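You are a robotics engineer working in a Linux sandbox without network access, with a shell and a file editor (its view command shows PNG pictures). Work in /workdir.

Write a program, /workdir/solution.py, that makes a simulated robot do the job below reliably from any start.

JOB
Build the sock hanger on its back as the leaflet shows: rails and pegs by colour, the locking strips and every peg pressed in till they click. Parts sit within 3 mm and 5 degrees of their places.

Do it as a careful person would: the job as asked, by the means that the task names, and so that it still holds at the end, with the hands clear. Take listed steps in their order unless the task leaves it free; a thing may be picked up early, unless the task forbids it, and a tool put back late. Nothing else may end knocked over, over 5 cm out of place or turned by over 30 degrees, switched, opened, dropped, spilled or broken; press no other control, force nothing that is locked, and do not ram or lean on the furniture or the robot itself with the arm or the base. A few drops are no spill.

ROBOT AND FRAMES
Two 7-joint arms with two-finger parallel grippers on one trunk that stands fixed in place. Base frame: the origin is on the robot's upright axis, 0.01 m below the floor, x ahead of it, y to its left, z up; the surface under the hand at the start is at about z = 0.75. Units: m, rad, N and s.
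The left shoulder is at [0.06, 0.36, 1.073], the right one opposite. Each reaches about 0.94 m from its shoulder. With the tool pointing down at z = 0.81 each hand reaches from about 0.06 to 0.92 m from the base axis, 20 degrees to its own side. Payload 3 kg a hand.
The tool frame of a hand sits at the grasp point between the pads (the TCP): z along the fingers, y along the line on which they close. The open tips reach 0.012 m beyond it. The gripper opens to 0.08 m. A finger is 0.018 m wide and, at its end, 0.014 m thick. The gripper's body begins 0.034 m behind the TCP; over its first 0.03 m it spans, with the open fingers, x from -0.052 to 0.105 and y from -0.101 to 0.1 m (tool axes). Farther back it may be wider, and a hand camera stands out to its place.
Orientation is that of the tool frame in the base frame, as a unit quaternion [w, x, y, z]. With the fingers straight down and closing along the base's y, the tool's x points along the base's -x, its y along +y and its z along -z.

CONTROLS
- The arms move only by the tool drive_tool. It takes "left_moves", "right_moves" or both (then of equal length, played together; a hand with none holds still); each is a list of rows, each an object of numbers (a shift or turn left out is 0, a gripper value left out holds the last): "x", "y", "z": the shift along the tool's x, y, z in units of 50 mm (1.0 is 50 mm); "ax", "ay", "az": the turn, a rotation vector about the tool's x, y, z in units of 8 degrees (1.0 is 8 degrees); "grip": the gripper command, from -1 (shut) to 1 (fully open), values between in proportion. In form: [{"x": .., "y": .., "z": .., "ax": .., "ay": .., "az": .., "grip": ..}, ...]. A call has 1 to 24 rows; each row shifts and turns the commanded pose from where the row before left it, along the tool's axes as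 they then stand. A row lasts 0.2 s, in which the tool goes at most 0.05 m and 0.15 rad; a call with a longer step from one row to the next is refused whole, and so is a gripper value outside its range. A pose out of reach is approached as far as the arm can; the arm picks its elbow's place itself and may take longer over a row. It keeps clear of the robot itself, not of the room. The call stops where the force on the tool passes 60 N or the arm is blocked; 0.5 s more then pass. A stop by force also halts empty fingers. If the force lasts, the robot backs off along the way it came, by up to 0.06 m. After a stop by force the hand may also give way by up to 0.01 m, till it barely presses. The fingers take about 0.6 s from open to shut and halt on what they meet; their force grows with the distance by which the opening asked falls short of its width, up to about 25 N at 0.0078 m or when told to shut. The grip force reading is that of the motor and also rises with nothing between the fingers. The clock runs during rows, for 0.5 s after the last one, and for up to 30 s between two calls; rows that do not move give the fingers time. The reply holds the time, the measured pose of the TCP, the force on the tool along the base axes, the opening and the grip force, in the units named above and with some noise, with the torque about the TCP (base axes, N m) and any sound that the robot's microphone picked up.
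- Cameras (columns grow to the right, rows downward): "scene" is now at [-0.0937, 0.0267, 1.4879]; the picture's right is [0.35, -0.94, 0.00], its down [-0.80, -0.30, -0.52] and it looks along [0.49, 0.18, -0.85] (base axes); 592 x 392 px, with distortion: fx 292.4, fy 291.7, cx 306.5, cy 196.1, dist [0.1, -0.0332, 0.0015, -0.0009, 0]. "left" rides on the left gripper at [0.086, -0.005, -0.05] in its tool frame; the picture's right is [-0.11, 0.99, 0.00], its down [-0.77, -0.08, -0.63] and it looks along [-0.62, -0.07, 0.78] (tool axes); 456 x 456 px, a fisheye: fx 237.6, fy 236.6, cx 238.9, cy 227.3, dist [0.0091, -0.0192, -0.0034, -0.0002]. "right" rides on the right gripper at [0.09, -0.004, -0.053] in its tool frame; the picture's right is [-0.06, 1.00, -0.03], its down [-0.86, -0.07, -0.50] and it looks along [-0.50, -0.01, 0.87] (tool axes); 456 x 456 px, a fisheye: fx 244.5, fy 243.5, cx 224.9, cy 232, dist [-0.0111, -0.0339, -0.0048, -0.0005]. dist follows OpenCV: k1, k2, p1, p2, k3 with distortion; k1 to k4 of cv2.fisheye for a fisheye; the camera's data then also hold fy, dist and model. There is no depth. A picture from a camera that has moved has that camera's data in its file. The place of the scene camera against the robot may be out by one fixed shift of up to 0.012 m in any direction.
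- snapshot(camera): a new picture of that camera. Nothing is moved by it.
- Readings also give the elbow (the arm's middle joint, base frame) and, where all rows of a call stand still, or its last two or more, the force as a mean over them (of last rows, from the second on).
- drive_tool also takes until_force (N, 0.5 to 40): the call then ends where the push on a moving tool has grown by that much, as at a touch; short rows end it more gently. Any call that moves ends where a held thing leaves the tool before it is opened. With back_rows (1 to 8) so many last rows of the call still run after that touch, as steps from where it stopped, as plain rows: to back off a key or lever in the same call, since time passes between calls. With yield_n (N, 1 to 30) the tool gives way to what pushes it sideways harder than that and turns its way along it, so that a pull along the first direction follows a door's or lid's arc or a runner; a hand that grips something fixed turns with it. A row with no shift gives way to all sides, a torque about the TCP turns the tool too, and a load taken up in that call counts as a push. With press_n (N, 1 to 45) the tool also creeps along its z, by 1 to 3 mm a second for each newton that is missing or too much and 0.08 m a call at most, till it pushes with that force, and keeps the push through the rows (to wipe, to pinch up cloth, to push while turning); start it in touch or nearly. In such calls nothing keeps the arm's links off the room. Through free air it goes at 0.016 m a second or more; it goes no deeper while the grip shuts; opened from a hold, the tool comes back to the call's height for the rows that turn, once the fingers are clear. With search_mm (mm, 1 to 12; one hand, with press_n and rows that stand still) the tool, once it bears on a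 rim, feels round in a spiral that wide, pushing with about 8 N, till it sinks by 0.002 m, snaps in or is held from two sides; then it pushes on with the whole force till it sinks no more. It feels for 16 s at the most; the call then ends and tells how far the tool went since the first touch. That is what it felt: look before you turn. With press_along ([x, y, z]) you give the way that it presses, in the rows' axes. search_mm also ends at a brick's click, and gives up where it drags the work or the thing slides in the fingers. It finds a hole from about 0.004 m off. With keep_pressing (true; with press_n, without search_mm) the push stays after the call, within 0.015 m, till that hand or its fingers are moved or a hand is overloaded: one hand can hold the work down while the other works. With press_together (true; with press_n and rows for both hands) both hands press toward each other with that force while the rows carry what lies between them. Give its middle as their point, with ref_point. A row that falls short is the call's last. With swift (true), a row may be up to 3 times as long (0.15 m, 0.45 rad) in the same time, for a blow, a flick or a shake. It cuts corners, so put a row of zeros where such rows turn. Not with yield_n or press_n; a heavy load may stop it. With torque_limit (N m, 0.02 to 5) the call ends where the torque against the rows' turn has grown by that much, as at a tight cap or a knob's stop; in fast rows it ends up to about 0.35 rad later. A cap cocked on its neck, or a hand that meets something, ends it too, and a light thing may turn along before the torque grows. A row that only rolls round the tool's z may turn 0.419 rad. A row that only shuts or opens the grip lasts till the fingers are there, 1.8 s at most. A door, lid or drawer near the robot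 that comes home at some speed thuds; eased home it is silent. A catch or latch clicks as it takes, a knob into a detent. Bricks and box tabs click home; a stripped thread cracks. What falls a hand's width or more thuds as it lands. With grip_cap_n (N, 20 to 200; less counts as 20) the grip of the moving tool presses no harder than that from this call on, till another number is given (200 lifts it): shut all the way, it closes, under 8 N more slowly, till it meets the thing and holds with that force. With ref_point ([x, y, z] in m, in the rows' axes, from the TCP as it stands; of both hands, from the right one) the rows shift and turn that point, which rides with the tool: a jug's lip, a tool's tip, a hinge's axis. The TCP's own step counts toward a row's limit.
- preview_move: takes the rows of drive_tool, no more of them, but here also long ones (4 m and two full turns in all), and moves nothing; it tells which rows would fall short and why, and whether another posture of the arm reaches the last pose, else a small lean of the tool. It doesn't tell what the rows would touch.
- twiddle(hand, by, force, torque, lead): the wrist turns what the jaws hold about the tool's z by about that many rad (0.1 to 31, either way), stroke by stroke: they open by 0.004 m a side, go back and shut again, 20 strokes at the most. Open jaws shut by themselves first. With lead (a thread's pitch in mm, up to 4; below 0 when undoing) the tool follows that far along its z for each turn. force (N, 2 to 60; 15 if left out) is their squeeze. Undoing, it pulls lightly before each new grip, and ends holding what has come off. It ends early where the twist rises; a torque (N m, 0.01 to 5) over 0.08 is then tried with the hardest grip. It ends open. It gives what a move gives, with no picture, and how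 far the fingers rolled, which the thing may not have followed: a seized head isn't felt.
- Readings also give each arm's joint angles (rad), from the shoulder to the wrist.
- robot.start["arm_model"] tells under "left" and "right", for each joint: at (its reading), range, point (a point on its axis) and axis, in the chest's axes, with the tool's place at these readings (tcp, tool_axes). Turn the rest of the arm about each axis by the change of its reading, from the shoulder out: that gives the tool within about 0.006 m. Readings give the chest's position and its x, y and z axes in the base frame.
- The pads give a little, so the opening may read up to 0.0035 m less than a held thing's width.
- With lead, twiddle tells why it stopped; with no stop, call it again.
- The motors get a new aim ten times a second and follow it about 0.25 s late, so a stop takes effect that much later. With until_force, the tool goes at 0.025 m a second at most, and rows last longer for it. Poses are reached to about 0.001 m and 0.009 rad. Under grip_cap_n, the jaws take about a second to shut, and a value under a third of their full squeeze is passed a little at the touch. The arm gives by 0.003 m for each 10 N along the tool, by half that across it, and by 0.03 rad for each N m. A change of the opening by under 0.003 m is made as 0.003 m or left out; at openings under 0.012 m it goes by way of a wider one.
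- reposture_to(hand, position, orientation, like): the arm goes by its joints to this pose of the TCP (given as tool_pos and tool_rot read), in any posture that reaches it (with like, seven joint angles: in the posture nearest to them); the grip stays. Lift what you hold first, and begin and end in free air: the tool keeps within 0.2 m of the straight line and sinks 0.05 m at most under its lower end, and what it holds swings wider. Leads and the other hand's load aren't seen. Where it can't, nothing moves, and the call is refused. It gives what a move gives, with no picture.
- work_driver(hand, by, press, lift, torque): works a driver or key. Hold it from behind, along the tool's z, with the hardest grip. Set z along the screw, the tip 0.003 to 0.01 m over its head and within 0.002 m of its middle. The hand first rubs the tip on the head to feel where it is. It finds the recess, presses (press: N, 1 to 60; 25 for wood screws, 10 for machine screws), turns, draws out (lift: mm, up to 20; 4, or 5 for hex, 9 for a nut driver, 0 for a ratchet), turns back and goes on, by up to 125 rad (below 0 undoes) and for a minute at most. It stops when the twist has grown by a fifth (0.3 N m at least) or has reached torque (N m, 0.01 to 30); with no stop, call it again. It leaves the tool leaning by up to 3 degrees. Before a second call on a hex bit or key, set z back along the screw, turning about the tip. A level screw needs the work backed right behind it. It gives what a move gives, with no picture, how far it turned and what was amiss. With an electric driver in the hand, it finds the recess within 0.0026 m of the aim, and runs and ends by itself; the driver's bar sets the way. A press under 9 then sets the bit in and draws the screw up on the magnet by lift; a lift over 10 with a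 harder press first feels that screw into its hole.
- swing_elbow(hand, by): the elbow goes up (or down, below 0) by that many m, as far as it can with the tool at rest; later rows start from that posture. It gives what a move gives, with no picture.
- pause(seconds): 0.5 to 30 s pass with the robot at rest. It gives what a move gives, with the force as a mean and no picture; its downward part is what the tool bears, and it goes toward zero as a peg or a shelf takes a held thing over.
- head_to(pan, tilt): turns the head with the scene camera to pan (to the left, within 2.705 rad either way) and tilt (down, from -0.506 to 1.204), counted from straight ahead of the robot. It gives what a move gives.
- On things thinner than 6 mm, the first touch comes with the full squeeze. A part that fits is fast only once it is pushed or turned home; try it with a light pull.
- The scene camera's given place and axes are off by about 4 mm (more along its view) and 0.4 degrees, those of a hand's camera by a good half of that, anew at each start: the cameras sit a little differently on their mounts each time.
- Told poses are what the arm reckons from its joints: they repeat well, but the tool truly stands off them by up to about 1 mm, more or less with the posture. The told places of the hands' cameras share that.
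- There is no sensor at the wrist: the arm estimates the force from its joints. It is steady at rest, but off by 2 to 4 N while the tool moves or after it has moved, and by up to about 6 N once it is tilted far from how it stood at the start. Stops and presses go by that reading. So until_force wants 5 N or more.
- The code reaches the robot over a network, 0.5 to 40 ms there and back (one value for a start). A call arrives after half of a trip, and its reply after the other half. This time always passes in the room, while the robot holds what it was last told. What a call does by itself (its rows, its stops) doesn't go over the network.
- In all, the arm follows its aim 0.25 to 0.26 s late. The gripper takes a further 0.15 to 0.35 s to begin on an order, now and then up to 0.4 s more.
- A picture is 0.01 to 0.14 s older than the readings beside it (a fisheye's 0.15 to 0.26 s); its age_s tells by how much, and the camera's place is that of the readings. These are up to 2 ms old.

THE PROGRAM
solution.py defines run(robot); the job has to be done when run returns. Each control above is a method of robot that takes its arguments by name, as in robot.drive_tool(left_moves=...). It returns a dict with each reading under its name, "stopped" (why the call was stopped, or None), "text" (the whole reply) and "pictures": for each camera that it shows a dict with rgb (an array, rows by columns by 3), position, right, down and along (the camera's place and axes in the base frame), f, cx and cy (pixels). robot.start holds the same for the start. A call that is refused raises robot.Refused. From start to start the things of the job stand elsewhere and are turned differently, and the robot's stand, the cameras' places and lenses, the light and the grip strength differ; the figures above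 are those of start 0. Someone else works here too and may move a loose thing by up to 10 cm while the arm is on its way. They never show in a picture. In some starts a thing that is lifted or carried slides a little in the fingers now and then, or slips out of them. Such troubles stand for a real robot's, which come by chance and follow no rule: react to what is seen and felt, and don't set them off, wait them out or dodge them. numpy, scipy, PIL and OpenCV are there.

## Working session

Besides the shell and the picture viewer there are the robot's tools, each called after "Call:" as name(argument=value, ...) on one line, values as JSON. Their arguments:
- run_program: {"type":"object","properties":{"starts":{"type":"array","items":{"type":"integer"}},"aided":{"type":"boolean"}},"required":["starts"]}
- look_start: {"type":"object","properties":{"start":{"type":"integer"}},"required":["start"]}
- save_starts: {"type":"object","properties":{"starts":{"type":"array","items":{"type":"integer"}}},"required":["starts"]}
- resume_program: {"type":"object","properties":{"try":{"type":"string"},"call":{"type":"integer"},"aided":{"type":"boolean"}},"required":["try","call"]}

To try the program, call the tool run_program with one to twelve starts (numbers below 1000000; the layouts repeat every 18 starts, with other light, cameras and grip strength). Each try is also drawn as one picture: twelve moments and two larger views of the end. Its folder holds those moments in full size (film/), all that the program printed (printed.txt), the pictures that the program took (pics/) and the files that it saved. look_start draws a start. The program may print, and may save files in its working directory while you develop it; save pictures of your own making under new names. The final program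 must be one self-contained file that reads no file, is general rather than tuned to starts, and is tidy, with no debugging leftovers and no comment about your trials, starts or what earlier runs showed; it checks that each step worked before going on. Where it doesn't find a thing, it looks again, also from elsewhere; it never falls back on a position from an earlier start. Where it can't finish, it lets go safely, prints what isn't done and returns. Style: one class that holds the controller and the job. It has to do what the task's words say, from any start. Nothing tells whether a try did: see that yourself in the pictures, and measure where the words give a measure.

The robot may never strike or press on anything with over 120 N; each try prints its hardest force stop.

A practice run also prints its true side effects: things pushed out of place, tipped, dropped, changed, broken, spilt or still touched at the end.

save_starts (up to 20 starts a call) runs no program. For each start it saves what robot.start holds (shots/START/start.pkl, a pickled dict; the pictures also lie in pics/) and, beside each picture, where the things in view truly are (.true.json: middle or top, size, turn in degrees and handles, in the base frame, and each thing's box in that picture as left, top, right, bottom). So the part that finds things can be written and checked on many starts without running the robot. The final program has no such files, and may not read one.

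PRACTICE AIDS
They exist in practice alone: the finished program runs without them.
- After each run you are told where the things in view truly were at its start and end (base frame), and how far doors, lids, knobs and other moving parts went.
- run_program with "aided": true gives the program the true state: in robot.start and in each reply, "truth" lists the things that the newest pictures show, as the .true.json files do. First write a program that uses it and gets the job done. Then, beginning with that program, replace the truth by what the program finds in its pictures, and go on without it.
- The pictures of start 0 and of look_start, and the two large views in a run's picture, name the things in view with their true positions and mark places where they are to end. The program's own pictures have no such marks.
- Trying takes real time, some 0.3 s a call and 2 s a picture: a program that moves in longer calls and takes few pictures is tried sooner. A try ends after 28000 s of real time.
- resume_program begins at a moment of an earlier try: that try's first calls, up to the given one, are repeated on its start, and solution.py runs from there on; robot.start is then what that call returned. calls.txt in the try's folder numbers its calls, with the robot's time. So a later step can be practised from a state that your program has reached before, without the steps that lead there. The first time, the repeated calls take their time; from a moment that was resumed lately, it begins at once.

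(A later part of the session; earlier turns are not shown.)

Call:
run_program(starts=[36,44,48,51,52], aided=true)

```text
start 36: the program ran to its end; ended at 696 s after 438 calls; force stops 0; side effects: none; picture: runs/022_start36/film.png
truly, at the start (base frame, m): hanger frame middle [0.444, 0.271, 0.764], turned -76.0 degrees; blue rail middle [0.283, 0.266, 0.757], turned 6.0 degrees; yellow rail middle [0.416, 0.62, 0.757], turned -85.0 degrees; green rail middle [0.394, 0.782, 0.757], turned 108.0 degrees; pink rail middle [0.311, 0.467, 0.757], turned -82.0 degrees; blue swivel peg middle [0.411, -0.103, 0.795], turned 29.0 degrees; blue swivel peg middle [0.468, -0.09, 0.795], turned 70.0 degrees; blue swivel peg middle [0.514, -0.025, 0.795], turned -180.0 degrees; yellow swivel peg middle [0.537, -0.13, 0.795], turned 77.0 degrees; yellow swivel peg middle [0.388, 0.001, 0.795], turned 52.0 degrees; yellow swivel peg middle [0.445, 0.014, 0.795], turned -91.0 degrees; green swivel peg middle [0.502, 0.027, 0.795], turned 25.0 degrees; green swivel peg middle [0.456, -0.038, 0.795], turned 104.0 degrees; green swivel peg middle [0.525, -0.077, 0.795], turned -5.0 degrees; pink swivel peg middle [0.399, -0.051, 0.795], turned -169.0 degrees; pink swivel peg middle [0.422, -0.155, 0.795], turned 166.0 degrees
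truly, at the end (base frame, m): hanger frame middle [0.448, 0.276, 0.764], turned -76.0 degrees; blue rail middle [0.419, 0.387, 0.765], turned -76.0 degrees; yellow rail middle [0.438, 0.313, 0.765], turned -76.0 degrees; green rail middle [0.456, 0.239, 0.765], turned 104.0 degrees; pink rail middle [0.475, 0.164, 0.765], turned -76.0 degrees; blue swivel peg middle [0.366, 0.373, 0.802], turned 104.0 degrees; blue swivel peg middle [0.419, 0.387, 0.801], turned 104.0 degrees; blue swivel peg middle [0.473, 0.401, 0.801], turned -77.0 degrees; yellow swivel peg middle [0.384, 0.3, 0.801], turned 104.0 degrees; yellow swivel peg middle [0.438, 0.313, 0.802], turned 105.0 degrees; yellow swivel peg middle [0.492, 0.327, 0.802], turned -76.0 degrees; green swivel peg middle [0.51, 0.253, 0.801], turned 104.0 degrees; green swivel peg middle [0.456, 0.239, 0.801], turned 104.0 degrees; green swivel peg middle [0.403, 0.225, 0.802], turned 104.0 degrees; pink swivel peg middle [0.422, 0.151, 0.801], turned -76.0 degrees; pink swivel peg middle [0.476, 0.164, 0.801], turned -76.0 degrees
s1.064 G28  yRl. gRl. pRlw. bRr{slid@115 1 2 t4}wwwww. oSl! oSl! bPl..! bPl.! bPl! yPl.! yPl.! yPl! gPl! gPl.! gPl{slid@370 1 4 t2}! pPl! pPl.! pPl! tilts

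start 44: the program ran to its end; ended at 283 s after 154 calls; force stops 0; side effects: none; picture: runs/022_start44/film.png
truly, at the start (base frame, m): hanger frame middle [0.572, -0.08, 0.753], turned 78.0 degrees; blue rail middle [0.724, 0.249, 0.746], turned -120.0 degrees; yellow rail middle [0.589, 0.139, 0.746], turned -88.0 degrees; green rail middle [0.716, 0.392, 0.746], turned -157.0 degrees; pink rail middle [0.684, 0.218, 0.746], turned -120.0 degrees; blue swivel peg middle [0.545, -0.337, 0.781], turned -115.0 degrees; blue swivel peg middle [0.475, -0.426, 0.781], turned -90.0 degrees; blue swivel peg middle [0.591, -0.394, 0.781], turned -109.0 degrees; yellow swivel peg middle [0.552, -0.288, 0.781], turned -168.0 degrees; yellow swivel peg middle [0.583, -0.443, 0.781], turned -76.0 degrees; yellow swivel peg middle [0.599, -0.345, 0.781], turned 65.0 degrees; green swivel peg middle [0.537, -0.386, 0.781], turned -144.0 degrees; green swivel peg middle [0.606, -0.296, 0.781], turned -136.0 degrees; green swivel peg middle [0.498, -0.279, 0.781], turned -143.0 degrees; pink swivel peg middle [0.491, -0.328, 0.781], turned 129.0 degrees; pink swivel peg middle [0.483, -0.377, 0.781], turned 103.0 degrees
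truly, at the end (base frame, m): hanger frame middle [0.579, -0.082, 0.753], turned 78.0 degrees; blue rail middle [0.557, -0.187, 0.754], turned -102.0 degrees; yellow rail middle [0.572, -0.117, 0.754], turned -102.0 degrees; green rail middle [0.587, -0.048, 0.754], turned -102.0 degrees; pink rail middle [0.601, 0.023, 0.754], turned -102.0 degrees; blue swivel peg middle [0.545, -0.337, 0.781], turned -115.0 degrees; blue swivel peg middle [0.475, -0.426, 0.781], turned -90.0 degrees; blue swivel peg middle [0.591, -0.394, 0.781], turned -109.0 degrees; yellow swivel peg middle [0.552, -0.288, 0.781], turned -168.0 degrees; yellow swivel peg middle [0.583, -0.443, 0.781], turned -76.0 degrees; yellow swivel peg middle [0.599, -0.345, 0.781], turned 65.0 degrees; green swivel peg middle [0.537, -0.386, 0.781], turned -144.0 degrees; green swivel peg middle [0.606, -0.296, 0.781], turned -136.0 degrees; green swivel peg middle [0.498, -0.279, 0.781], turned -143.0 degrees; pink swivel peg middle [0.491, -0.328, 0.781], turned 129.0 degrees; pink swivel peg middle [0.483, -0.377, 0.781], turned 103.0 degrees
s0.989 G49  yRl. gRl. pRl. bRl[c11]{slid@117 1 4 t4}ww. oSl! oSl(LOST@151) tilts 
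^^^^^^^^^^
  File "solution.py", line 1075, in find_again
    raise RuntimeError(f"the {part.name} is lost")
RuntimeError: the orange strip 2 is lost

start 48: the program ran to its end; ended at 676 s after 446 calls; force stops 0; side effects: none; picture: runs/022_start48/film.png
truly, at the start (base frame, m): hanger frame middle [0.658, 0.047, 0.757], turned -71.0 degrees; blue rail middle [0.655, 0.238, 0.75], turned -75.0 degrees; yellow rail middle [0.68, 0.299, 0.75], turned 96.0 degrees; green rail middle [0.711, 0.43, 0.75], turned 79.0 degrees; pink rail middle [0.817, 0.111, 0.75], turned 32.0 degrees; blue swivel peg middle [0.642, -0.332, 0.788], turned 132.0 degrees; blue swivel peg middle [0.7, -0.34, 0.788], turned 172.0 degrees; blue swivel peg middle [0.78, -0.191, 0.788], turned 143.0 degrees; yellow swivel peg middle [0.715, -0.235, 0.788], turned 96.0 degrees; yellow swivel peg middle [0.657, -0.227, 0.788], turned -114.0 degrees; yellow swivel peg middle [0.765, -0.296, 0.788], turned 74.0 degrees; green swivel peg middle [0.649, -0.28, 0.788], turned -84.0 degrees; green swivel peg middle [0.773, -0.244, 0.788], turned -103.0 degrees; green swivel peg middle [0.665, -0.175, 0.788], turned -15.0 degrees; pink swivel peg middle [0.707, -0.288, 0.788], turned 41.0 degrees; pink swivel peg middle [0.722, -0.183, 0.788], turned -71.0 degrees
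truly, at the end (base frame, m): hanger frame middle [0.656, 0.045, 0.757], turned -72.0 degrees; blue rail middle [0.621, 0.155, 0.759], turned -72.0 degrees; yellow rail middle [0.644, 0.082, 0.759], turned 108.0 degrees; green rail middle [0.667, 0.008, 0.759], turned 108.0 degrees; pink rail middle [0.691, -0.064, 0.759], turned 108.0 degrees; blue swivel peg middle [0.568, 0.137, 0.794], turned 108.0 degrees; blue swivel peg middle [0.621, 0.155, 0.794], turned 107.0 degrees; blue swivel peg middle [0.673, 0.172, 0.794], turned 108.0 degrees; yellow swivel peg middle [0.696, 0.099, 0.794], turned 108.0 degrees; yellow swivel peg middle [0.644, 0.082, 0.795], turned -72.0 degrees; yellow swivel peg middle [0.591, 0.064, 0.794], turned 108.0 degrees; green swivel peg middle [0.72, 0.025, 0.795], turned -72.0 degrees; green swivel peg middle [0.668, 0.009, 0.795], turned -72.0 degrees; green swivel peg middle [0.615, -0.008, 0.794], turned -72.0 degrees; pink swivel peg middle [0.744, -0.048, 0.795], turned 107.0 degrees; pink swivel peg middle [0.691, -0.064, 0.795], turned -72.0 degrees
s1.059 G32  yRl. gRl. bRl. pRl. oSl! oSlw! bPr..l! bPr.! bPr! yPr! yPr.! yPr! gPr! gPr! gPr! pPr.! pPr.! pPr! tilts

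start 51: the program ran to its end; ended at 1322 s after 1048 calls; force stops 1, the hardest at 60 N; side effects: sa green peg2 is still touched; picture: runs/022_start51/film.png
truly, at the start (base frame, m): hanger frame middle [0.599, 0.264, 0.751], turned -88.0 degrees; blue rail middle [0.555, 0.451, 0.744], turned 82.0 degrees; yellow rail middle [0.437, 0.174, 0.744], turned 12.0 degrees; green rail middle [0.527, 0.569, 0.744], turned 102.0 degrees; pink rail middle [0.445, 0.489, 0.744], turned -68.0 degrees; blue swivel peg middle [0.66, -0.132, 0.779], turned 6.0 degrees; blue swivel peg middle [0.553, -0.153, 0.779], turned -180.0 degrees; blue swivel peg middle [0.65, -0.084, 0.779], turned -179.0 degrees; yellow swivel peg middle [0.578, 0.002, 0.779], turned -81.0 degrees; yellow swivel peg middle [0.544, -0.105, 0.779], turned 42.0 degrees; yellow swivel peg middle [0.606, -0.142, 0.779], turned 43.0 degrees; green swivel peg middle [0.534, -0.057, 0.779], turned -168.0 degrees; green swivel peg middle [0.64, -0.036, 0.779], turned -129.0 degrees; green swivel peg middle [0.525, -0.008, 0.779], turned -135.0 degrees; pink swivel peg middle [0.631, 0.013, 0.779], turned -67.0 degrees; pink swivel peg middle [0.587, -0.046, 0.779], turned -11.0 degrees
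truly, at the end (base frame, m): hanger frame middle [0.573, 0.261, 0.751], turned -78.0 degrees; blue rail middle [0.551, 0.364, 0.752], turned 102.0 degrees; yellow rail middle [0.566, 0.295, 0.752], turned 102.0 degrees; green rail middle [0.581, 0.226, 0.752], turned 102.0 degrees; pink rail middle [0.595, 0.156, 0.752], turned -78.0 degrees; blue swivel peg middle [0.601, 0.375, 0.785], turned 103.0 degrees; blue swivel peg middle [0.551, 0.364, 0.785], turned -78.0 degrees; blue swivel peg middle [0.501, 0.354, 0.785], turned -78.0 degrees; yellow swivel peg middle [0.616, 0.306, 0.785], turned -78.0 degrees; yellow swivel peg middle [0.567, 0.295, 0.785], turned 102.0 degrees; yellow swivel peg middle [0.516, 0.285, 0.785], turned 104.0 degrees; green swivel peg middle [0.533, -0.056, 0.779], turned -169.0 degrees; green swivel peg middle [0.506, 0.21, 0.803], turned -78.0 degrees; pink swivel peg middle [0.631, 0.012, 0.779], turned -68.0 degrees; pink swivel peg middle [0.587, -0.046, 0.779], turned -12.0 degrees; pink swivel peg middle [0.595, -0.094, 0.779], turned 115.0 degrees
s0.980 G35  gRlw. yRl. bRlw. pRl. oSlw! oSl! bPl..! bPl! bPlf0.4f-0.5f-0.3f-1.1f2.3f-1.0f0.7f-1.1f0.3f-1.6! yPl..! yPlf-0.6f-0.0f0.3f-0.5f0.4f-0.1f0.8f-1.3f1.7.f-0.3! yPl! gPl.! gPl.^f1.2f-0.2f0.4f-0.7f0.4f0.1f1.0f-1.9^f2.1f-2.0^f1.9f0.4f0.1f-0.8f0.3f0.0f-0.0f-1.0{slid@622 -2 2 t15}^f-6.8....{slid@709 -2 2 t9}....{slid@776 -1 2 t15}.f11.5f-0.1{slid@799 -2 3 t26}{slid@800 -3 7 t52}^f19.9f-2.1{slid@819 -1 3 t61}.{slid@826 -0 3 t67}f0.5.f15.3f-11.6.{slid@864 0 3 t71}f11.1f-2.7^f1.8(search white frame@890)f-10.8f0.2f0.3f-0.5f0.8f-0.3f-0.3f0.8f-0.3f-0.3f-0.9f-0.0f0.8f-0.9f0.5f-0.5f0.5f-0.1f0.1f-0.4f-0.5f0.6f-0.3f0.2f-0.0f0.2f-0.3f0.9f-0.9f0.0 tilts 2,71,
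^^^^
  File "solution.py", line 1107, in install
    raise RuntimeError(f"the {part.name} won't go home")
RuntimeError: the green peg 4 won't go home

start 52: the program ran to its end; ended at 224 s after 119 calls; force stops 0; side effects: none; picture: runs/022_start52/film.png
truly, at the start (base frame, m): hanger frame middle [0.484, 0.161, 0.762], turned -81.0 degrees; blue rail middle [0.484, 0.542, 0.755], turned -79.0 degrees; yellow rail middle [0.468, 0.372, 0.755], turned -104.0 degrees; green rail middle [0.42, 0.454, 0.755], turned -93.0 degrees; pink rail middle [0.458, 0.685, 0.755], turned -151.0 degrees; blue swivel peg middle [0.573, -0.063, 0.792], turned 113.0 degrees; blue swivel peg middle [0.466, -0.107, 0.792], turned -100.0 degrees; blue swivel peg middle [0.525, -0.252, 0.792], turned 26.0 degrees; yellow swivel peg middle [0.612, -0.16, 0.792], turned -133.0 degrees; yellow swivel peg middle [0.486, -0.155, 0.792], turned 94.0 degrees; yellow swivel peg middle [0.519, -0.085, 0.792], turned -46.0 degrees; green swivel peg middle [0.539, -0.133, 0.792], turned 32.0 degrees; green swivel peg middle [0.578, -0.23, 0.792], turned -140.0 degrees; green swivel peg middle [0.505, -0.203, 0.792], turned -30.0 degrees; pink swivel peg middle [0.631, -0.208, 0.792], turned -70.0 degrees; pink swivel peg middle [0.559, -0.182, 0.792], turned -24.0 degrees
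truly, at the end (base frame, m): hanger frame middle [0.484, 0.161, 0.762], turned -80.0 degrees; blue rail middle [0.466, 0.272, 0.763], turned -80.0 degrees; yellow rail middle [0.478, 0.198, 0.763], turned -81.0 degrees; green rail middle [0.491, 0.124, 0.763], turned -80.0 degrees; pink rail middle [0.47, 0.543, 0.755], turned -174.0 degrees; blue swivel peg middle [0.573, -0.063, 0.792], turned 113.0 degrees; blue swivel peg middle [0.466, -0.107, 0.792], turned -100.0 degrees; blue swivel peg middle [0.525, -0.252, 0.792], turned 26.0 degrees; yellow swivel peg middle [0.612, -0.16, 0.792], turned -133.0 degrees; yellow swivel peg middle [0.486, -0.155, 0.792], turned 94.0 degrees; yellow swivel peg middle [0.519, -0.085, 0.792], turned -46.0 degrees; green swivel peg middle [0.539, -0.133, 0.792], turned 32.0 degrees; green swivel peg middle [0.578, -0.23, 0.792], turned -140.0 degrees; green swivel peg middle [0.505, -0.203, 0.792], turned -30.0 degrees; pink swivel peg middle [0.631, -0.208, 0.792], turned -70.0 degrees; pink swivel peg middle [0.559, -0.182, 0.792], turned -24.0 degrees
s1.042 G32  yRlw. gRlw. bR(search blue rail@94)?l. pRl tilts 
tion.py", line 707, in travel
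    raise RuntimeError(f"the {self.hand} arm was stopped on its way")
RuntimeError: the left arm was stopped on its way
```

```bash
cd /workdir && wc -l src/*.py && cat src/d_job.py
```

```text
  279 src/a_geometry.py
  245 src/b_vision.py
   64 src/c_reach.py
  536 src/d_job.py
 1124 total


# ---------------------------------------------------------------- the job

GRIPS = {  # in mm and degrees: the fingertips' heights over the underside, offsets, pitches, rolls
    "rail": Record(tips=(3, 5.5), offsets=range(-75, 76, 15), pitches=range(-12, 13, 4), rolls=range(-12, 13, 6)),
    "strip": Record(tips=(3,), offsets=range(-100, 101, 20), pitches=range(-12, 13, 4), rolls=range(-12, 13, 6)),
    "peg": Record(tips=(41, 48), offsets=(0,), pitches=range(-16, 17, 4), rolls=(0,)),
}
ENTRY = {"rail": FRAME_TOP - SLOT_FLOOR, "strip": STUD_HEIGHT, "peg": STEM}  # how deep a part goes in
ON_TABLE = spread(4, 4, 1, 0.2, 0.2, 2)
WIGGLE = ((1, 1, 0), (1, -1, 0), (1, 0, 1), (1, 0, -1), (-1, 0, -1), (-1, 0, 1), (-1, -1, 0), (-1, 1, 0), (0, 0, 0))
NUDGES = ((0, 0), (0, 0), (0, 2), (0, -2), (1.5, 0), (-1.5, 0), (0, 4), (0, -4), (0, 6), (0, -6))  # mm aside, degrees of swing
SAG = 22 * MM  # how far a part can slide down in the fingers and still be held
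LOOK_HEIGHT = 50 * MM
LIGHT_PUSH, FIRM_PUSH = 14, 46
GRIP_FORCE = 36
AWKWARD = 9  # the cost of a grip beyond which a detour is better


class HangerBuilder:
    def __init__(self, robot):
        self.robot = robot
        self.reading = robot.start
        self.hand = None  # the hand at work; the other one is parked
        self.load = self.hold = None  # the part in that hand, and its pose there
        self.mounts = dict.fromkeys((*HANDS, "scene"), np.eye(4))
        self.scale, self.table = 1.0, 0.745
        self.frame, self.block = thing_of("frame", "white"), thing_of("block", "wood")
        self.leaflet, self.tin = thing_of("leaflet", "white"), thing_of("tin", "blue")
        self.rails = [thing_of("rail", colour) for colour in COLOURS]
        self.strips = [thing_of("strip", "orange", number) for number in (1, 2)]
        self.things = [self.frame, self.block, self.leaflet, self.tin, *self.rails, *self.strips]
        self.steps, self.stands = [], []  # the seats step by step, and the holes of the block
        self.clicked = False

    # ------------------------------------------------------------ what is where

    def group(self, base):
        return [base] + [thing for thing in self.things if thing.base is base]

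    def others(self, *but):
        return [thing for thing in self.things if thing.pose is not None and thing not in but]

    def size(self, thing):
        return 1.0 if thing in (self.leaflet, self.tin) else self.scale

    def solids(self, *but):
        return [(thing.pose, thing.shape.boxes * self.size(thing)) for thing in self.others(*but)]

    def obstacles(self, *but):
        return np.concatenate([np.zeros((0, 3))] + [carry(thing.pose, thing.shape.skin * self.size(thing))
                                                    for thing in self.others(*but)])

    def note_pose(self, thing, pose):
        for rider in self.group(thing)[1:]:
            rider.pose = pose @ inv(thing.pose) @ rider.pose
        thing.pose = pose

    def seat_in(self, holder, kind, colour, x, y, z, yaw=0.0):
        return Record(name=f"{holder.name} {x} {y}", holder=holder, kind=kind, colour=colour,
                      place=level(*np.array([x, y, z]) * self.scale, yaw))

    def free(self, seats):
        return [seat for seat in seats if all(thing.seat is not seat for thing in self.things)]

    # ------------------------------------------------------------ moving

    def read(self, name):
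        return self.reading[f"{self.hand}_{name}"]

    def pose(self):
        pose = shift(*self.read("tool_pos"))
        pose[:3, :3] = Rotation.from_quat(np.roll(self.read("tool_rot"), -1)).as_matrix()
        return pose @ TOOL_TO_HAND

    def drive(self, way=(), gap=None, stride=45 * MM, still=0, **options):
        """Moves the hand through the poses. Returns why it was stopped, or None."""
        poses = [self.pose()]
        for pose in way:
            poses += straight(poses[-1], pose, stride)
        tools = [pose @ TOOL_TO_HAND for pose in poses]
        rows = [dict(zip(ROW_KEYS, (untwist(inv(a) @ b) / ROW_UNITS).tolist())) for a, b in zip(tools, tools[1:])]
        rows += [{} for _ in range(still if rows else max(still, 1))]
        if gap is not None:
            rows[0]["grip"] = float(np.clip(2 * gap / FULLY_OPEN - 1, -1, 1))
        for first in range(0, len(rows), 24):
            self.reading = self.robot.drive_tool(**{f"{self.hand}_moves": rows[first:first + 24]}, **options)
            self.clicked |= any(sound in str(self.reading.get("heard")) for sound in ("snap", "click"))
            if self.reading["stopped"]:
                break
        if self.load:
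            self.load.pose = self.pose() @ self.hold
        return self.reading["stopped"]

    def lifted_clear(self, pose, points, gap):
        """The pose, raised till the hand and its load are well clear of the points."""
        points = points[norm(points[:, :2] - pose[:2, 3], axis=1) < 0.27]
        while True:
            pose = within_reach(self.hand, pose)
            room = box_distance(points, pose, hand_boxes(gap)).min()
            if self.load:
                boxes = self.load.shape.boxes * self.scale + np.array(box(8 * MM, 8 * MM, -SAG, 0.1))
                room = min(room, box_distance(points, pose @ self.hold, boxes).min())
            if room > 12 * MM:
                return pose
            pose = raised(pose, 5 * MM)

    def travel(self, goal, gap=None):
        """Goes to the goal as low as the things on the way allow, and comes to rest there."""
        points, start = self.obstacles(self.load), self.pose()
        way = [self.lifted_clear(pose, points, max(gap or 0, self.read("finger_gap")))
               for pose in sweep(self.hand, start, goal)]
        heights = np.array([max(pose[2, 3], 0 if self.load else self.table + 0.11) for pose in way])
        heights = np.maximum.reduce([heights, np.r_[heights[1:], 0], np.r_[0, heights[:-1]]])
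        heights = np.minimum(np.maximum.accumulate(heights), np.maximum.accumulate(heights[::-1])[::-1])
        way = [within_reach(self.hand, at_height(pose, z)) for pose, z in zip(way, heights)]
        if self.drive(way + run_in(within_reach(self.hand, goal)), gap, still=2):
            raise RuntimeError(f"the {self.hand} arm was stopped on its way")

    def park(self):
        self.travel(level(*shoulder(self.hand), 65 * DEG * SIDE[self.hand]) @ shift(0.46, 0, -0.03))

    def use(self, hand):
        if self.hand not in (None, hand):
            self.park()
        self.hand = hand

    # ------------------------------------------------------------ looking

    def look(self, camera=None):
        camera = camera or self.hand
        picture = self.robot.snapshot(camera=camera)["pictures"][camera]
        pose = camera_pose(picture) @ self.mounts[camera]
        if camera == "scene":
            return view_of(picture, pose)
        return view_of(picture, pose, self.pose(), self.read("finger_gap"))

    def look_at(self, pose, height=0.15, aside=0.0, yaw=0, pitch=0):
        over = level(*pose[:2, 3], self.table + height, bearing(self.hand, pose) + yaw * DEG)
        self.travel(over @ shift(0.01, aside) @ turn(y=pitch * DEG), None if self.load else FULLY_OPEN)
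        return self.look()

    def measure(self, thing, views, guess=None, loose=ON_TABLE, radii=(7, 4, 2.5, 2), least=0.4):
        """Fits a thing, with all that sits in it, near where it is expected. Tells whether it is there."""
        group = self.group(thing)
        result = fit(group, thing.pose if guess is None else guess, views, self.size(thing), loose,
                     self.solids(*group), radii)
        if result.support > least:
            self.note_pose(thing, result.pose)
        return result.support > least

    def guesses(self, thing, views):
        """Poses on the table at which the views show the thing's outline."""
        colours = {thing.colour} | {member.colour for member in self.group(thing) if member.kind == "strip"}
        chart = top_map(views, colours, self.table + 0.7 * thing.shape.size[2], self.solids(*self.others(self.load)),
                        COLOURS if thing in (self.frame, self.block) else ())
        before = 0.0 if thing.pose is None else heading(thing.pose)
        poses = [level(x, y, self.table, before + wrap(yaw - before, np.pi)) for score, x, y, yaw
                 in matches(chart, thing.shape.boxes * self.size(thing), 4, thing is self.leaflet) if score > 0.35]
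        twins = [other for other in self.others(thing) if (other.kind, other.colour) == (thing.kind, thing.colour)]
        return [pose for pose in poses if apart(pose, self.frame.pose)[0] < (0.9 if thing is self.tin else 0.72)
                and all(apart(pose, twin.pose)[0] > 28 * MM for twin in twins)]

    def search(self, thing, views):
        """Finds a thing anywhere on the table. The views grow by those that this takes."""
        elsewhere, visited = [0.0, 0.25, 0.5, -0.25], []

        def overlooked(pose):
            skin = carry(pose, thing.shape.skin[::5] * self.size(thing))
            return (any(apart(pose, place)[0] < 40 * MM for place in visited)
                    or any(in_sight(view, skin).mean() > 0.85 and apart(view.pose, pose)[0] < 0.4 for view in views))

        while len(visited) < 8:
            for guess in self.guesses(thing, views)[:2]:
                if not overlooked(guess):
                    visited.append(guess)
                    views.append(self.look_at(guess))
                    break
                if self.measure(thing, [view for view in views if view.hand is not None], guess,
                                spread(8, 8, 1, 0.2, 0.2, 3), (12, 8, 5, 3, 2)):
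                    return
            else:
                if not elsewhere:
                    break
                place = shift(y=elsewhere.pop(0) * SIDE[self.hand]) @ self.frame.pose
                views += [self.look_at(place, 0.22), self.look("scene")]
        raise RuntimeError(f"the {thing.name} is nowhere to be seen")

    # ------------------------------------------------------------ the survey

    def spot_frame(self, view):
        """Finds the frame before its size and the table's height are known."""
        chart = top_map([view], ["white"], self.table + FRAME_TOP / 2)
        (_, x, y, yaw), size = max((matches(chart, self.frame.shape.boxes * k, 1)[0], k)
                                   for k in (0.88, 0.94, 1.0, 1.06, 1.12))
        result = fit([self.frame], level(x, y, self.table, yaw), [view], size, spread(8, 8, 0.1, 0.3, 0.3, 3),
                     radii=(10, 7, 4, 2, 2), camera_loose=np.r_[np.full(6, 1e-6), 0.1])
        if result.support > 0.5:
            self.frame.pose, self.scale = result.pose, result.scale
        return result.support > 0.5

    def find_frame(self):
        pan, head_tilt = self.reading["head pan, tilt"]
        for turned in (0.0, 0.35, -0.35):
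            if turned:
                self.reading = self.robot.head_to(pan=pan + turned, tilt=head_tilt)
            if self.spot_frame(self.look("scene")):
                return
        raise RuntimeError("the frame is nowhere to be seen")

    def calibrate(self):
        """Fits the hand camera's mount, the kit's scale and the table's height to views of the frame."""
        views = [self.look_at(self.frame.pose, *where) for where in (
            (0.21, 0, 0, -8), (0.13, 0, -75, 20), (0.11, -0.08, 0, 0), (0.11, 0.08, 0, 0), (0.13, 0, 75, 20),
            (0.08, 0, 20, -12))]
        camera_loose = np.r_[spread(1.6, 1.6, 3, 0.25, 0.25, 0.25), 0.06]
        for view in views:
            if self.spot_frame(view):
                result = fit([self.frame], self.frame.pose, views, self.scale, spread(8, 8, 20, 0.2, 0.2, 3),
                             radii=(14, 10, 6, 3, 2, 2), camera_loose=camera_loose)
                if result.support > 0.6:
                    break
        else:
            raise RuntimeError("the frame can't be measured")
        self.frame.pose, self.scale, self.mounts[self.hand] = result.pose, result.scale, result.mount
        self.table = result.pose[2, 3]
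        for view in views:
            view.pose = view.pose @ result.mount
        return views

    def colour_at(self, points, views, solids=()):
        votes = [np.mean(np.concatenate([[0], *(sample(mask(view, colour), project(view, points))
                                                [in_sight(view, points, solids)] for view in views)]))
                 for colour in COLOURS]
        return COLOURS[np.argmax(votes)] if max(votes) > 0.3 else None

    def find_seats(self, views):
        """Lists the leaflet's steps. The marks on the frame's spine tell which rail goes where."""
        marks = [self.colour_at(carry(self.frame.pose, box_tops([box(4 * MM, 8 * MM, 0, 6 * MM, y=y)]) * self.scale),
                                views) for y in SLOT_Y]
        if set(marks) != set(COLOURS):
            raise RuntimeError("the colour marks on the frame can't be read")
        self.steps = [
            [self.seat_in(self.frame, "rail", colour, 0, y, SLOT_FLOOR) for colour, y in zip(marks, SLOT_Y)],
            [self.seat_in(self.frame, "strip", "orange", x, 0, FRAME_TOP, np.pi / 2) for x in (BEAM_X, -BEAM_X)],
            *([self.seat_in(rail, "peg", rail.colour, x, 0, RAIL[2] - STEM) for x in HOLE_X] for rail in self.rails)]

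    def pegs_in_block(self, views):
        solids = [(self.block.pose @ stand.place, SHAPES["peg"].boxes * self.scale) for stand in self.stands]
        for i, stand in enumerate(self.stands):
            pose, around = solids[i][0], solids[:i] + solids[i + 1:]
            colour = self.colour_at(carry(pose, [(0, 0, z * MM) for z in range(42, 63, 4)]), views, around)
            if colour:
                peg = thing_of("peg", colour, i + 1)
                peg.base, peg.seat, peg.pose = self.block, stand, max(
                    (fit([peg], pose @ turn(z=yaw * DEG), views, self.scale, spread(0.2, 0.2, 0.1, 0.1, 0.1, 15),
                         around, (3, 2, 2)) for yaw in range(0, 180, 30)), key=lambda result: result.share).pose
                yield peg

    def find_pegs(self, views):
        self.stands = [self.seat_in(self.block, "peg", None, x, y, BLOCK[2] - STEM) for x, y in BLOCK_HOLES]
        for turned in (0, 20, -20):
            self.search(self.block, views)
            views = [self.look_at(self.block.pose, 0.17, 0, yaw + turned, abs(yaw) / 5) for yaw in (52, 0, -52)]
            pegs = list(self.pegs_in_block(views)) if self.measure(self.block, views) else []
            if sorted(peg.colour for peg in pegs) == sorted(COLOURS * len(HOLE_X)):
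                self.things += pegs
                return
        raise RuntimeError("the pegs can't be made out")

    def survey(self):
        for hand in HANDS:
            self.use(hand)
        self.park()
        self.find_frame()
        overview = self.look("scene")
        self.find_pegs([overview, *self.calibrate()])
        self.tin.pose = next(iter(self.guesses(self.tin, [overview])), None)
        self.use("left")
        views = [self.look("scene"), *self.calibrate()]
        self.find_seats(views[1:])
        views += [self.look_at(shift(0.03, aside) @ self.frame.pose, 0.19) for aside in (0.26, 0.48)]
        for thing in (self.leaflet, *self.rails, *self.strips):
            self.search(thing, views)

    # ------------------------------------------------------------ choosing a grip

    def strain(self, hand, pose, gap, points):
        """A cost that grows as a pose gets hard to reach or comes close to other things."""
        reach = min(reach_margin(hand, pose), reach_margin(hand, raised(pose, 45 * MM)))
        if reach < 3 * MM:
            return np.inf
        room = box_distance(points, pose, hand_boxes(gap))
        shortfall = 1 - np.array([reach / (25 * MM), room[:3].min() / (14 * MM), room[3:].min() / (4 * MM)])
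        return np.maximum(shortfall, 0) ** 3 @ (3, 8, 5) + 0.1 * abs(wrap(heading(pose) - bearing(hand, pose)))

    def best_grip(self, part, seat, source=None):
        """The easiest way to take the part and set it in the seat with one hand."""
        choice, width = GRIPS[part.kind], self.width(part)
        source, target = part.pose if source is None else source, seat.holder.pose @ seat.place
        points = self.obstacles(part)
        here, there = (points[norm(points - pose[:3, 3], axis=1) < 0.24] for pose in (source, target))
        best = Record(cost=np.inf)
        for hand, tip, offset, pitch in sorted(product(HANDS, choice.tips, choice.offsets, choice.pitches),
                                               key=lambda option: abs(option[2]) / 30 + abs(option[3]) / 8):
            cost = abs(offset) / 30 + abs(pitch) / 8 + 0.3 * (hand != self.hand) + 0.3 * (tip != choice.tips[0])
            if cost > best.cost:
                continue
            grip = shift(offset * MM, 0, (tip * self.scale + 12 + abs(pitch) / 8) * MM) @ turn(y=pitch * DEG)
            extra, end = min((self.strain(hand, target @ turn(z=end) @ grip, width + 8 * MM, there), end)
                             for end in (0, np.pi))
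            for start, roll, play in product((0, np.pi), choice.rolls, (18, 11, 6)):
                total, gap = cost + extra + abs(roll) / 4 + 8 / play - 8 / 18, width + play * MM
                if total < best.cost:
                    grasp = turn(z=start) @ raised(grip, (gap / 2 + 10 * MM) * abs(roll) * DEG) @ turn(x=roll * DEG)
                    total += self.strain(hand, source @ grasp, gap, here)
                    if total < best.cost:
                        best = Record(cost=total, seat=seat, hand=hand, grasp=grasp, gap=gap,
                                      turned=turn(z=end - start))
        return best

    def direct_plan(self, part, seats, source=None):
        return cheapest(self.best_grip(part, seat, source) for seat in seats)

    def plan_for(self, part, seats):
        """The next move of a part. A peg may have to be stood where the other hand can take it over."""
        plans = [self.direct_plan(part, seats)]
        if part.kind == "peg" and plans[0].cost > AWKWARD:
            for stand in self.free(sum(self.steps[2:], self.stands)):
                plans.append(self.best_grip(part, stand))
                if plans[-1].cost < plans[0].cost:
                    plans[-1].cost += (self.direct_plan(part, seats, stand.holder.pose @ stand.place).cost
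                                       + 2 + 3 * (stand.colour not in (None, part.colour)))
        if cheapest(plans).cost == np.inf:
            raise RuntimeError(f"the {part.name} is out of reach")
        return cheapest(plans)

    def onward_plan(self, seats):
        """The easiest of the seats for the part as it is held now."""
        points, gap = self.obstacles(self.load), self.width(self.load) + 8 * MM
        return cheapest(
            Record(cost=self.strain(self.hand, seat.holder.pose @ seat.place @ turned @ inv(self.hold), gap, points),
                   seat=seat, turned=turned) for seat, turned in product(seats, (np.eye(4), HALF_TURN)))

    # ------------------------------------------------------------ handling a part

    def width(self, part):
        return part.shape.size[1] * self.scale

    def holds(self, part):
        return abs(self.read("finger_gap") - self.width(part)) < 2.5 * MM

    def take(self, part, plan):
        """Grips the part and lifts it. Tells whether it is in the hand."""
        expected = part.pose
        self.use(plan.hand)
        self.travel(part.pose @ plan.grasp @ shift(z=LOOK_HEIGHT), plan.gap)
        if not self.measure(part.base or part, [self.look()]):
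            self.search(part.base or part, [self.look_at(part.pose)])
            return False
        if np.any(np.array(apart(part.pose, expected)) > (6 * MM, 5 * DEG)):
            return False
        grasp = part.pose @ plan.grasp
        self.drive(run_in(grasp @ shift(z=38 * MM)))
        if not self.drive([grasp], until_force=12):
            self.drive(gap=0.0, grip_cap_n=GRIP_FORCE)
            if self.holds(part):
                self.load, self.hold, part.base, part.seat = part, inv(self.pose()) @ part.pose, None, None
                self.drive([raised(self.pose(), 16 * MM)], stride=6 * MM)
                return True
            self.drive(gap=plan.gap)
        self.drive([grasp @ shift(z=LOOK_HEIGHT)])
        return False

    def seen_in_hand(self, part, views):
        """The held part's pose. A slide between the pads counts only where it is plain to see.

        A peg is seen edge on, so its slide is left to be felt.
        """
        def fitted(guess, play):
            return fit([part], guess, views, self.scale, spread(play, 0.7, play, 0.4, play, 1), (), (10, 6, 3, 2, 2))

        snug = fitted(part.pose, 0.1)
        if part.kind == "peg":
            return snug.pose if snug.share > 0.5 else part.pose
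        slid = fitted(part.pose, 5)
        if slid.support < 0.4:
            slid = max((fitted(self.pose() @ turn(y=pitch * DEG) @ self.hold @ shift(x * MM), 6)
                        for x, pitch in product(range(-96, 97, 12), (0, 8, -8, 16, -16))),
                       key=lambda result: result.share + result.support)
        moved = np.any(np.array(apart(snug.pose, slid.pose)) > (2 * MM, 1.5 * DEG))
        return slid.pose if moved and slid.share + slid.support > snug.share + snug.support + 0.15 else snug.pose

    def home(self, plan):
        """The hand's pose with its load in the seat."""
        return plan.seat.holder.pose @ plan.seat.place @ plan.turned @ inv(self.hold)

    def line_up(self, part, plan):
        """Brings the held part over its seat, and measures both in one picture."""
        holder = plan.seat.holder
        base = holder.base or holder
        self.travel(raised(self.home(plan), LOOK_HEIGHT))
        if self.holds(part):
            views = [self.look()]
            part.pose = self.seen_in_hand(part, views)
            self.hold = inv(self.pose()) @ part.pose
            if not self.measure(base, views):
                self.search(base, [self.look_at(base.pose, 0.2)])
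            elif holder is not base:
                self.measure(holder, views, loose=spread(0.5, 0.5, 0.2, 0.1, 0.1, 0.3), radii=(3, 2))
            self.travel(raised(self.home(plan), ENTRY[part.kind] + SAG))

    def touch(self, home):
        """Lowers the load till it meets something. Returns how high over home that is."""
        self.drive([raised(home, -SAG)], until_force=7)
        return self.pose()[2, 3] - home[2, 3]

    def push_in(self, part, home, limit):
        """Pushes the part straight in, then takes the push off. Returns how high it stayed.

        The arm gives way sideways under load, so every step also steers it back over the seat.
        """
        aim = self.pose()
        for _ in range(30):
            height, push = self.pose()[2, 3] - home[2, 3], self.read("wrist_force")[2]
            if part.kind == "peg" and height > 3 * MM and push > 7:
                limit = FIRM_PUSH
            if self.clicked or push > limit or height < -SAG or not self.holds(part):
                break
            goal = raised(home, height - 2.5 * MM)
            aim = goal @ inv(self.pose()) @ aim
            if self.drive([goal], still=1):
                aim = self.pose()
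        self.drive([self.pose() @ inv(aim) @ self.pose()], stride=6 * MM)
        return self.pose()[2, 3] - home[2, 3]

    def feel_slide(self, home):
        """Sets the held peg down beside its hole, to learn how far it has slid down in the fingers."""
        up, aside = raised(self.pose(), STEM + 5 * MM), shift(*(home @ self.hold)[:3, 0] * 10 * MM)
        self.drive([up], stride=6 * MM)
        self.drive([aside @ up])
        self.hold = self.hold @ shift(z=STEM * self.scale - self.touch(aside @ home))

    def seat_peg(self, peg, plan, limit):
        """Puts the peg's stem into the hole, feeling round if it meets the rim. Tells whether it went in."""
        for attempt, (aside, swing) in enumerate(NUDGES):
            nudge = shift(y=aside * MM) @ turn(y=swing * DEG)
            home = self.home(plan) @ nudge
            if not self.holds(peg):
                break
            if attempt:
                self.drive(run_in(raised(home, STEM + 4 * MM)), stride=8 * MM)
            if self.touch(home) < STEM * self.scale - 0.8 * MM:
                if abs(self.push_in(peg, home, limit)) < 2.7 * MM or self.clicked:
                    self.hold = inv(nudge) @ self.hold
                    return True
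            if self.holds(peg):
                self.feel_slide(home)
        return False

    def seat_bar(self, bar, plan, limit):
        """Lays a rail or a strip into its seat, wiggling it if it catches. Tells whether it went in."""
        home = self.home(plan)
        for size in (2.5, 3.5, 4.5):
            if not self.holds(bar):
                break
            if self.touch(home) < 4 * MM and (bar.kind == "strip" or tilt(self.seen_in_hand(bar, [self.look()])) < 1.5 * DEG):
                return self.push_in(bar, home, limit) < 3 * MM
            self.drive([bar.pose @ level(x * MM, y * MM, 0, 0.6 * yaw * DEG) @ inv(self.hold)
                        for x, y, yaw in size * np.array(WIGGLE)], stride=3 * MM, press_n=10)
        return False

    def leave(self, part, plan):
        """Lets go of the part in its seat and draws the hand back."""
        part.seat, part.base, self.load = plan.seat, plan.seat.holder.base or plan.seat.holder, None
        part.pose = plan.seat.holder.pose @ plan.seat.place @ plan.turned
        self.drive(gap=self.width(part) + 8 * MM)
        self.drive([self.pose() @ shift(z=50 * MM)], stride=20 * MM, still=2)

    def lies_flush(self, rail):
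        views, place = [self.look()], inv(self.frame.pose) @ rail.pose
        seen = self.measure(self.frame, views) and self.measure(rail, views, loose=spread(2, 1, 4, 1, 3, 1))
        return seen and np.all(np.array(apart(self.frame.pose @ place, rail.pose)) < (2.5 * MM, 2 * DEG))

    def find_again(self, part):
        raise RuntimeError(f"the {part.name} is lost")

    def install(self, part, seats):
        """Puts a part into one of the seats. Where it sits loose without a click, the next seat is tried."""
        untried, firm = list(seats), part.kind == "strip"
        for _ in range(14):
            if not self.load:
                plan = self.plan_for(part, untried)
                if not self.take(part, plan):
                    continue
                grasp = plan.grasp
            firm |= part.kind == "peg" and all(seat is plan.seat for seat in untried)
            self.clicked = False
            self.line_up(part, plan)
            inside = (self.seat_peg if part.kind == "peg" else self.seat_bar)(part, plan, FIRM_PUSH if firm else LIGHT_PUSH)
            if not self.holds(part):
                self.find_again(part)
            elif self.clicked or (inside and part.kind == "rail"):
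                self.leave(part, plan)
                part.done = part.kind != "rail" or self.lies_flush(part)
                if part.done:
                    return
                self.find_again(part)
            else:
                if inside:
                    untried = [seat for seat in untried if seat is not plan.seat] or list(seats)
                onward = self.onward_plan(untried) if inside else plan
                if inside and (onward.cost > AWKWARD / 3 or apart(inv(self.hold), grasp)[0] > 5 * MM):
                    self.leave(part, plan)
                else:
                    self.drive([raised(self.pose(), ENTRY[part.kind] + 8 * MM)], stride=6 * MM)
                    plan = onward
        raise RuntimeError(f"the {part.name} won't go home")

    def build(self):
        self.survey()
        for step in self.steps:
            while self.free(step):
                choices = [(part, [seat for seat in self.free(step) if (seat.kind, seat.colour) == (part.kind, part.colour)])
                           for part in self.things if not part.done]
                self.install(*min((choice for choice in choices if choice[1]), key=lambda choice: self.direct_plan(*choice).cost))
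        self.park()


def cheapest(plans):
    return min(plans, key=lambda plan: plan.cost)


def run(robot):
    HangerBuilder(robot).build()
```

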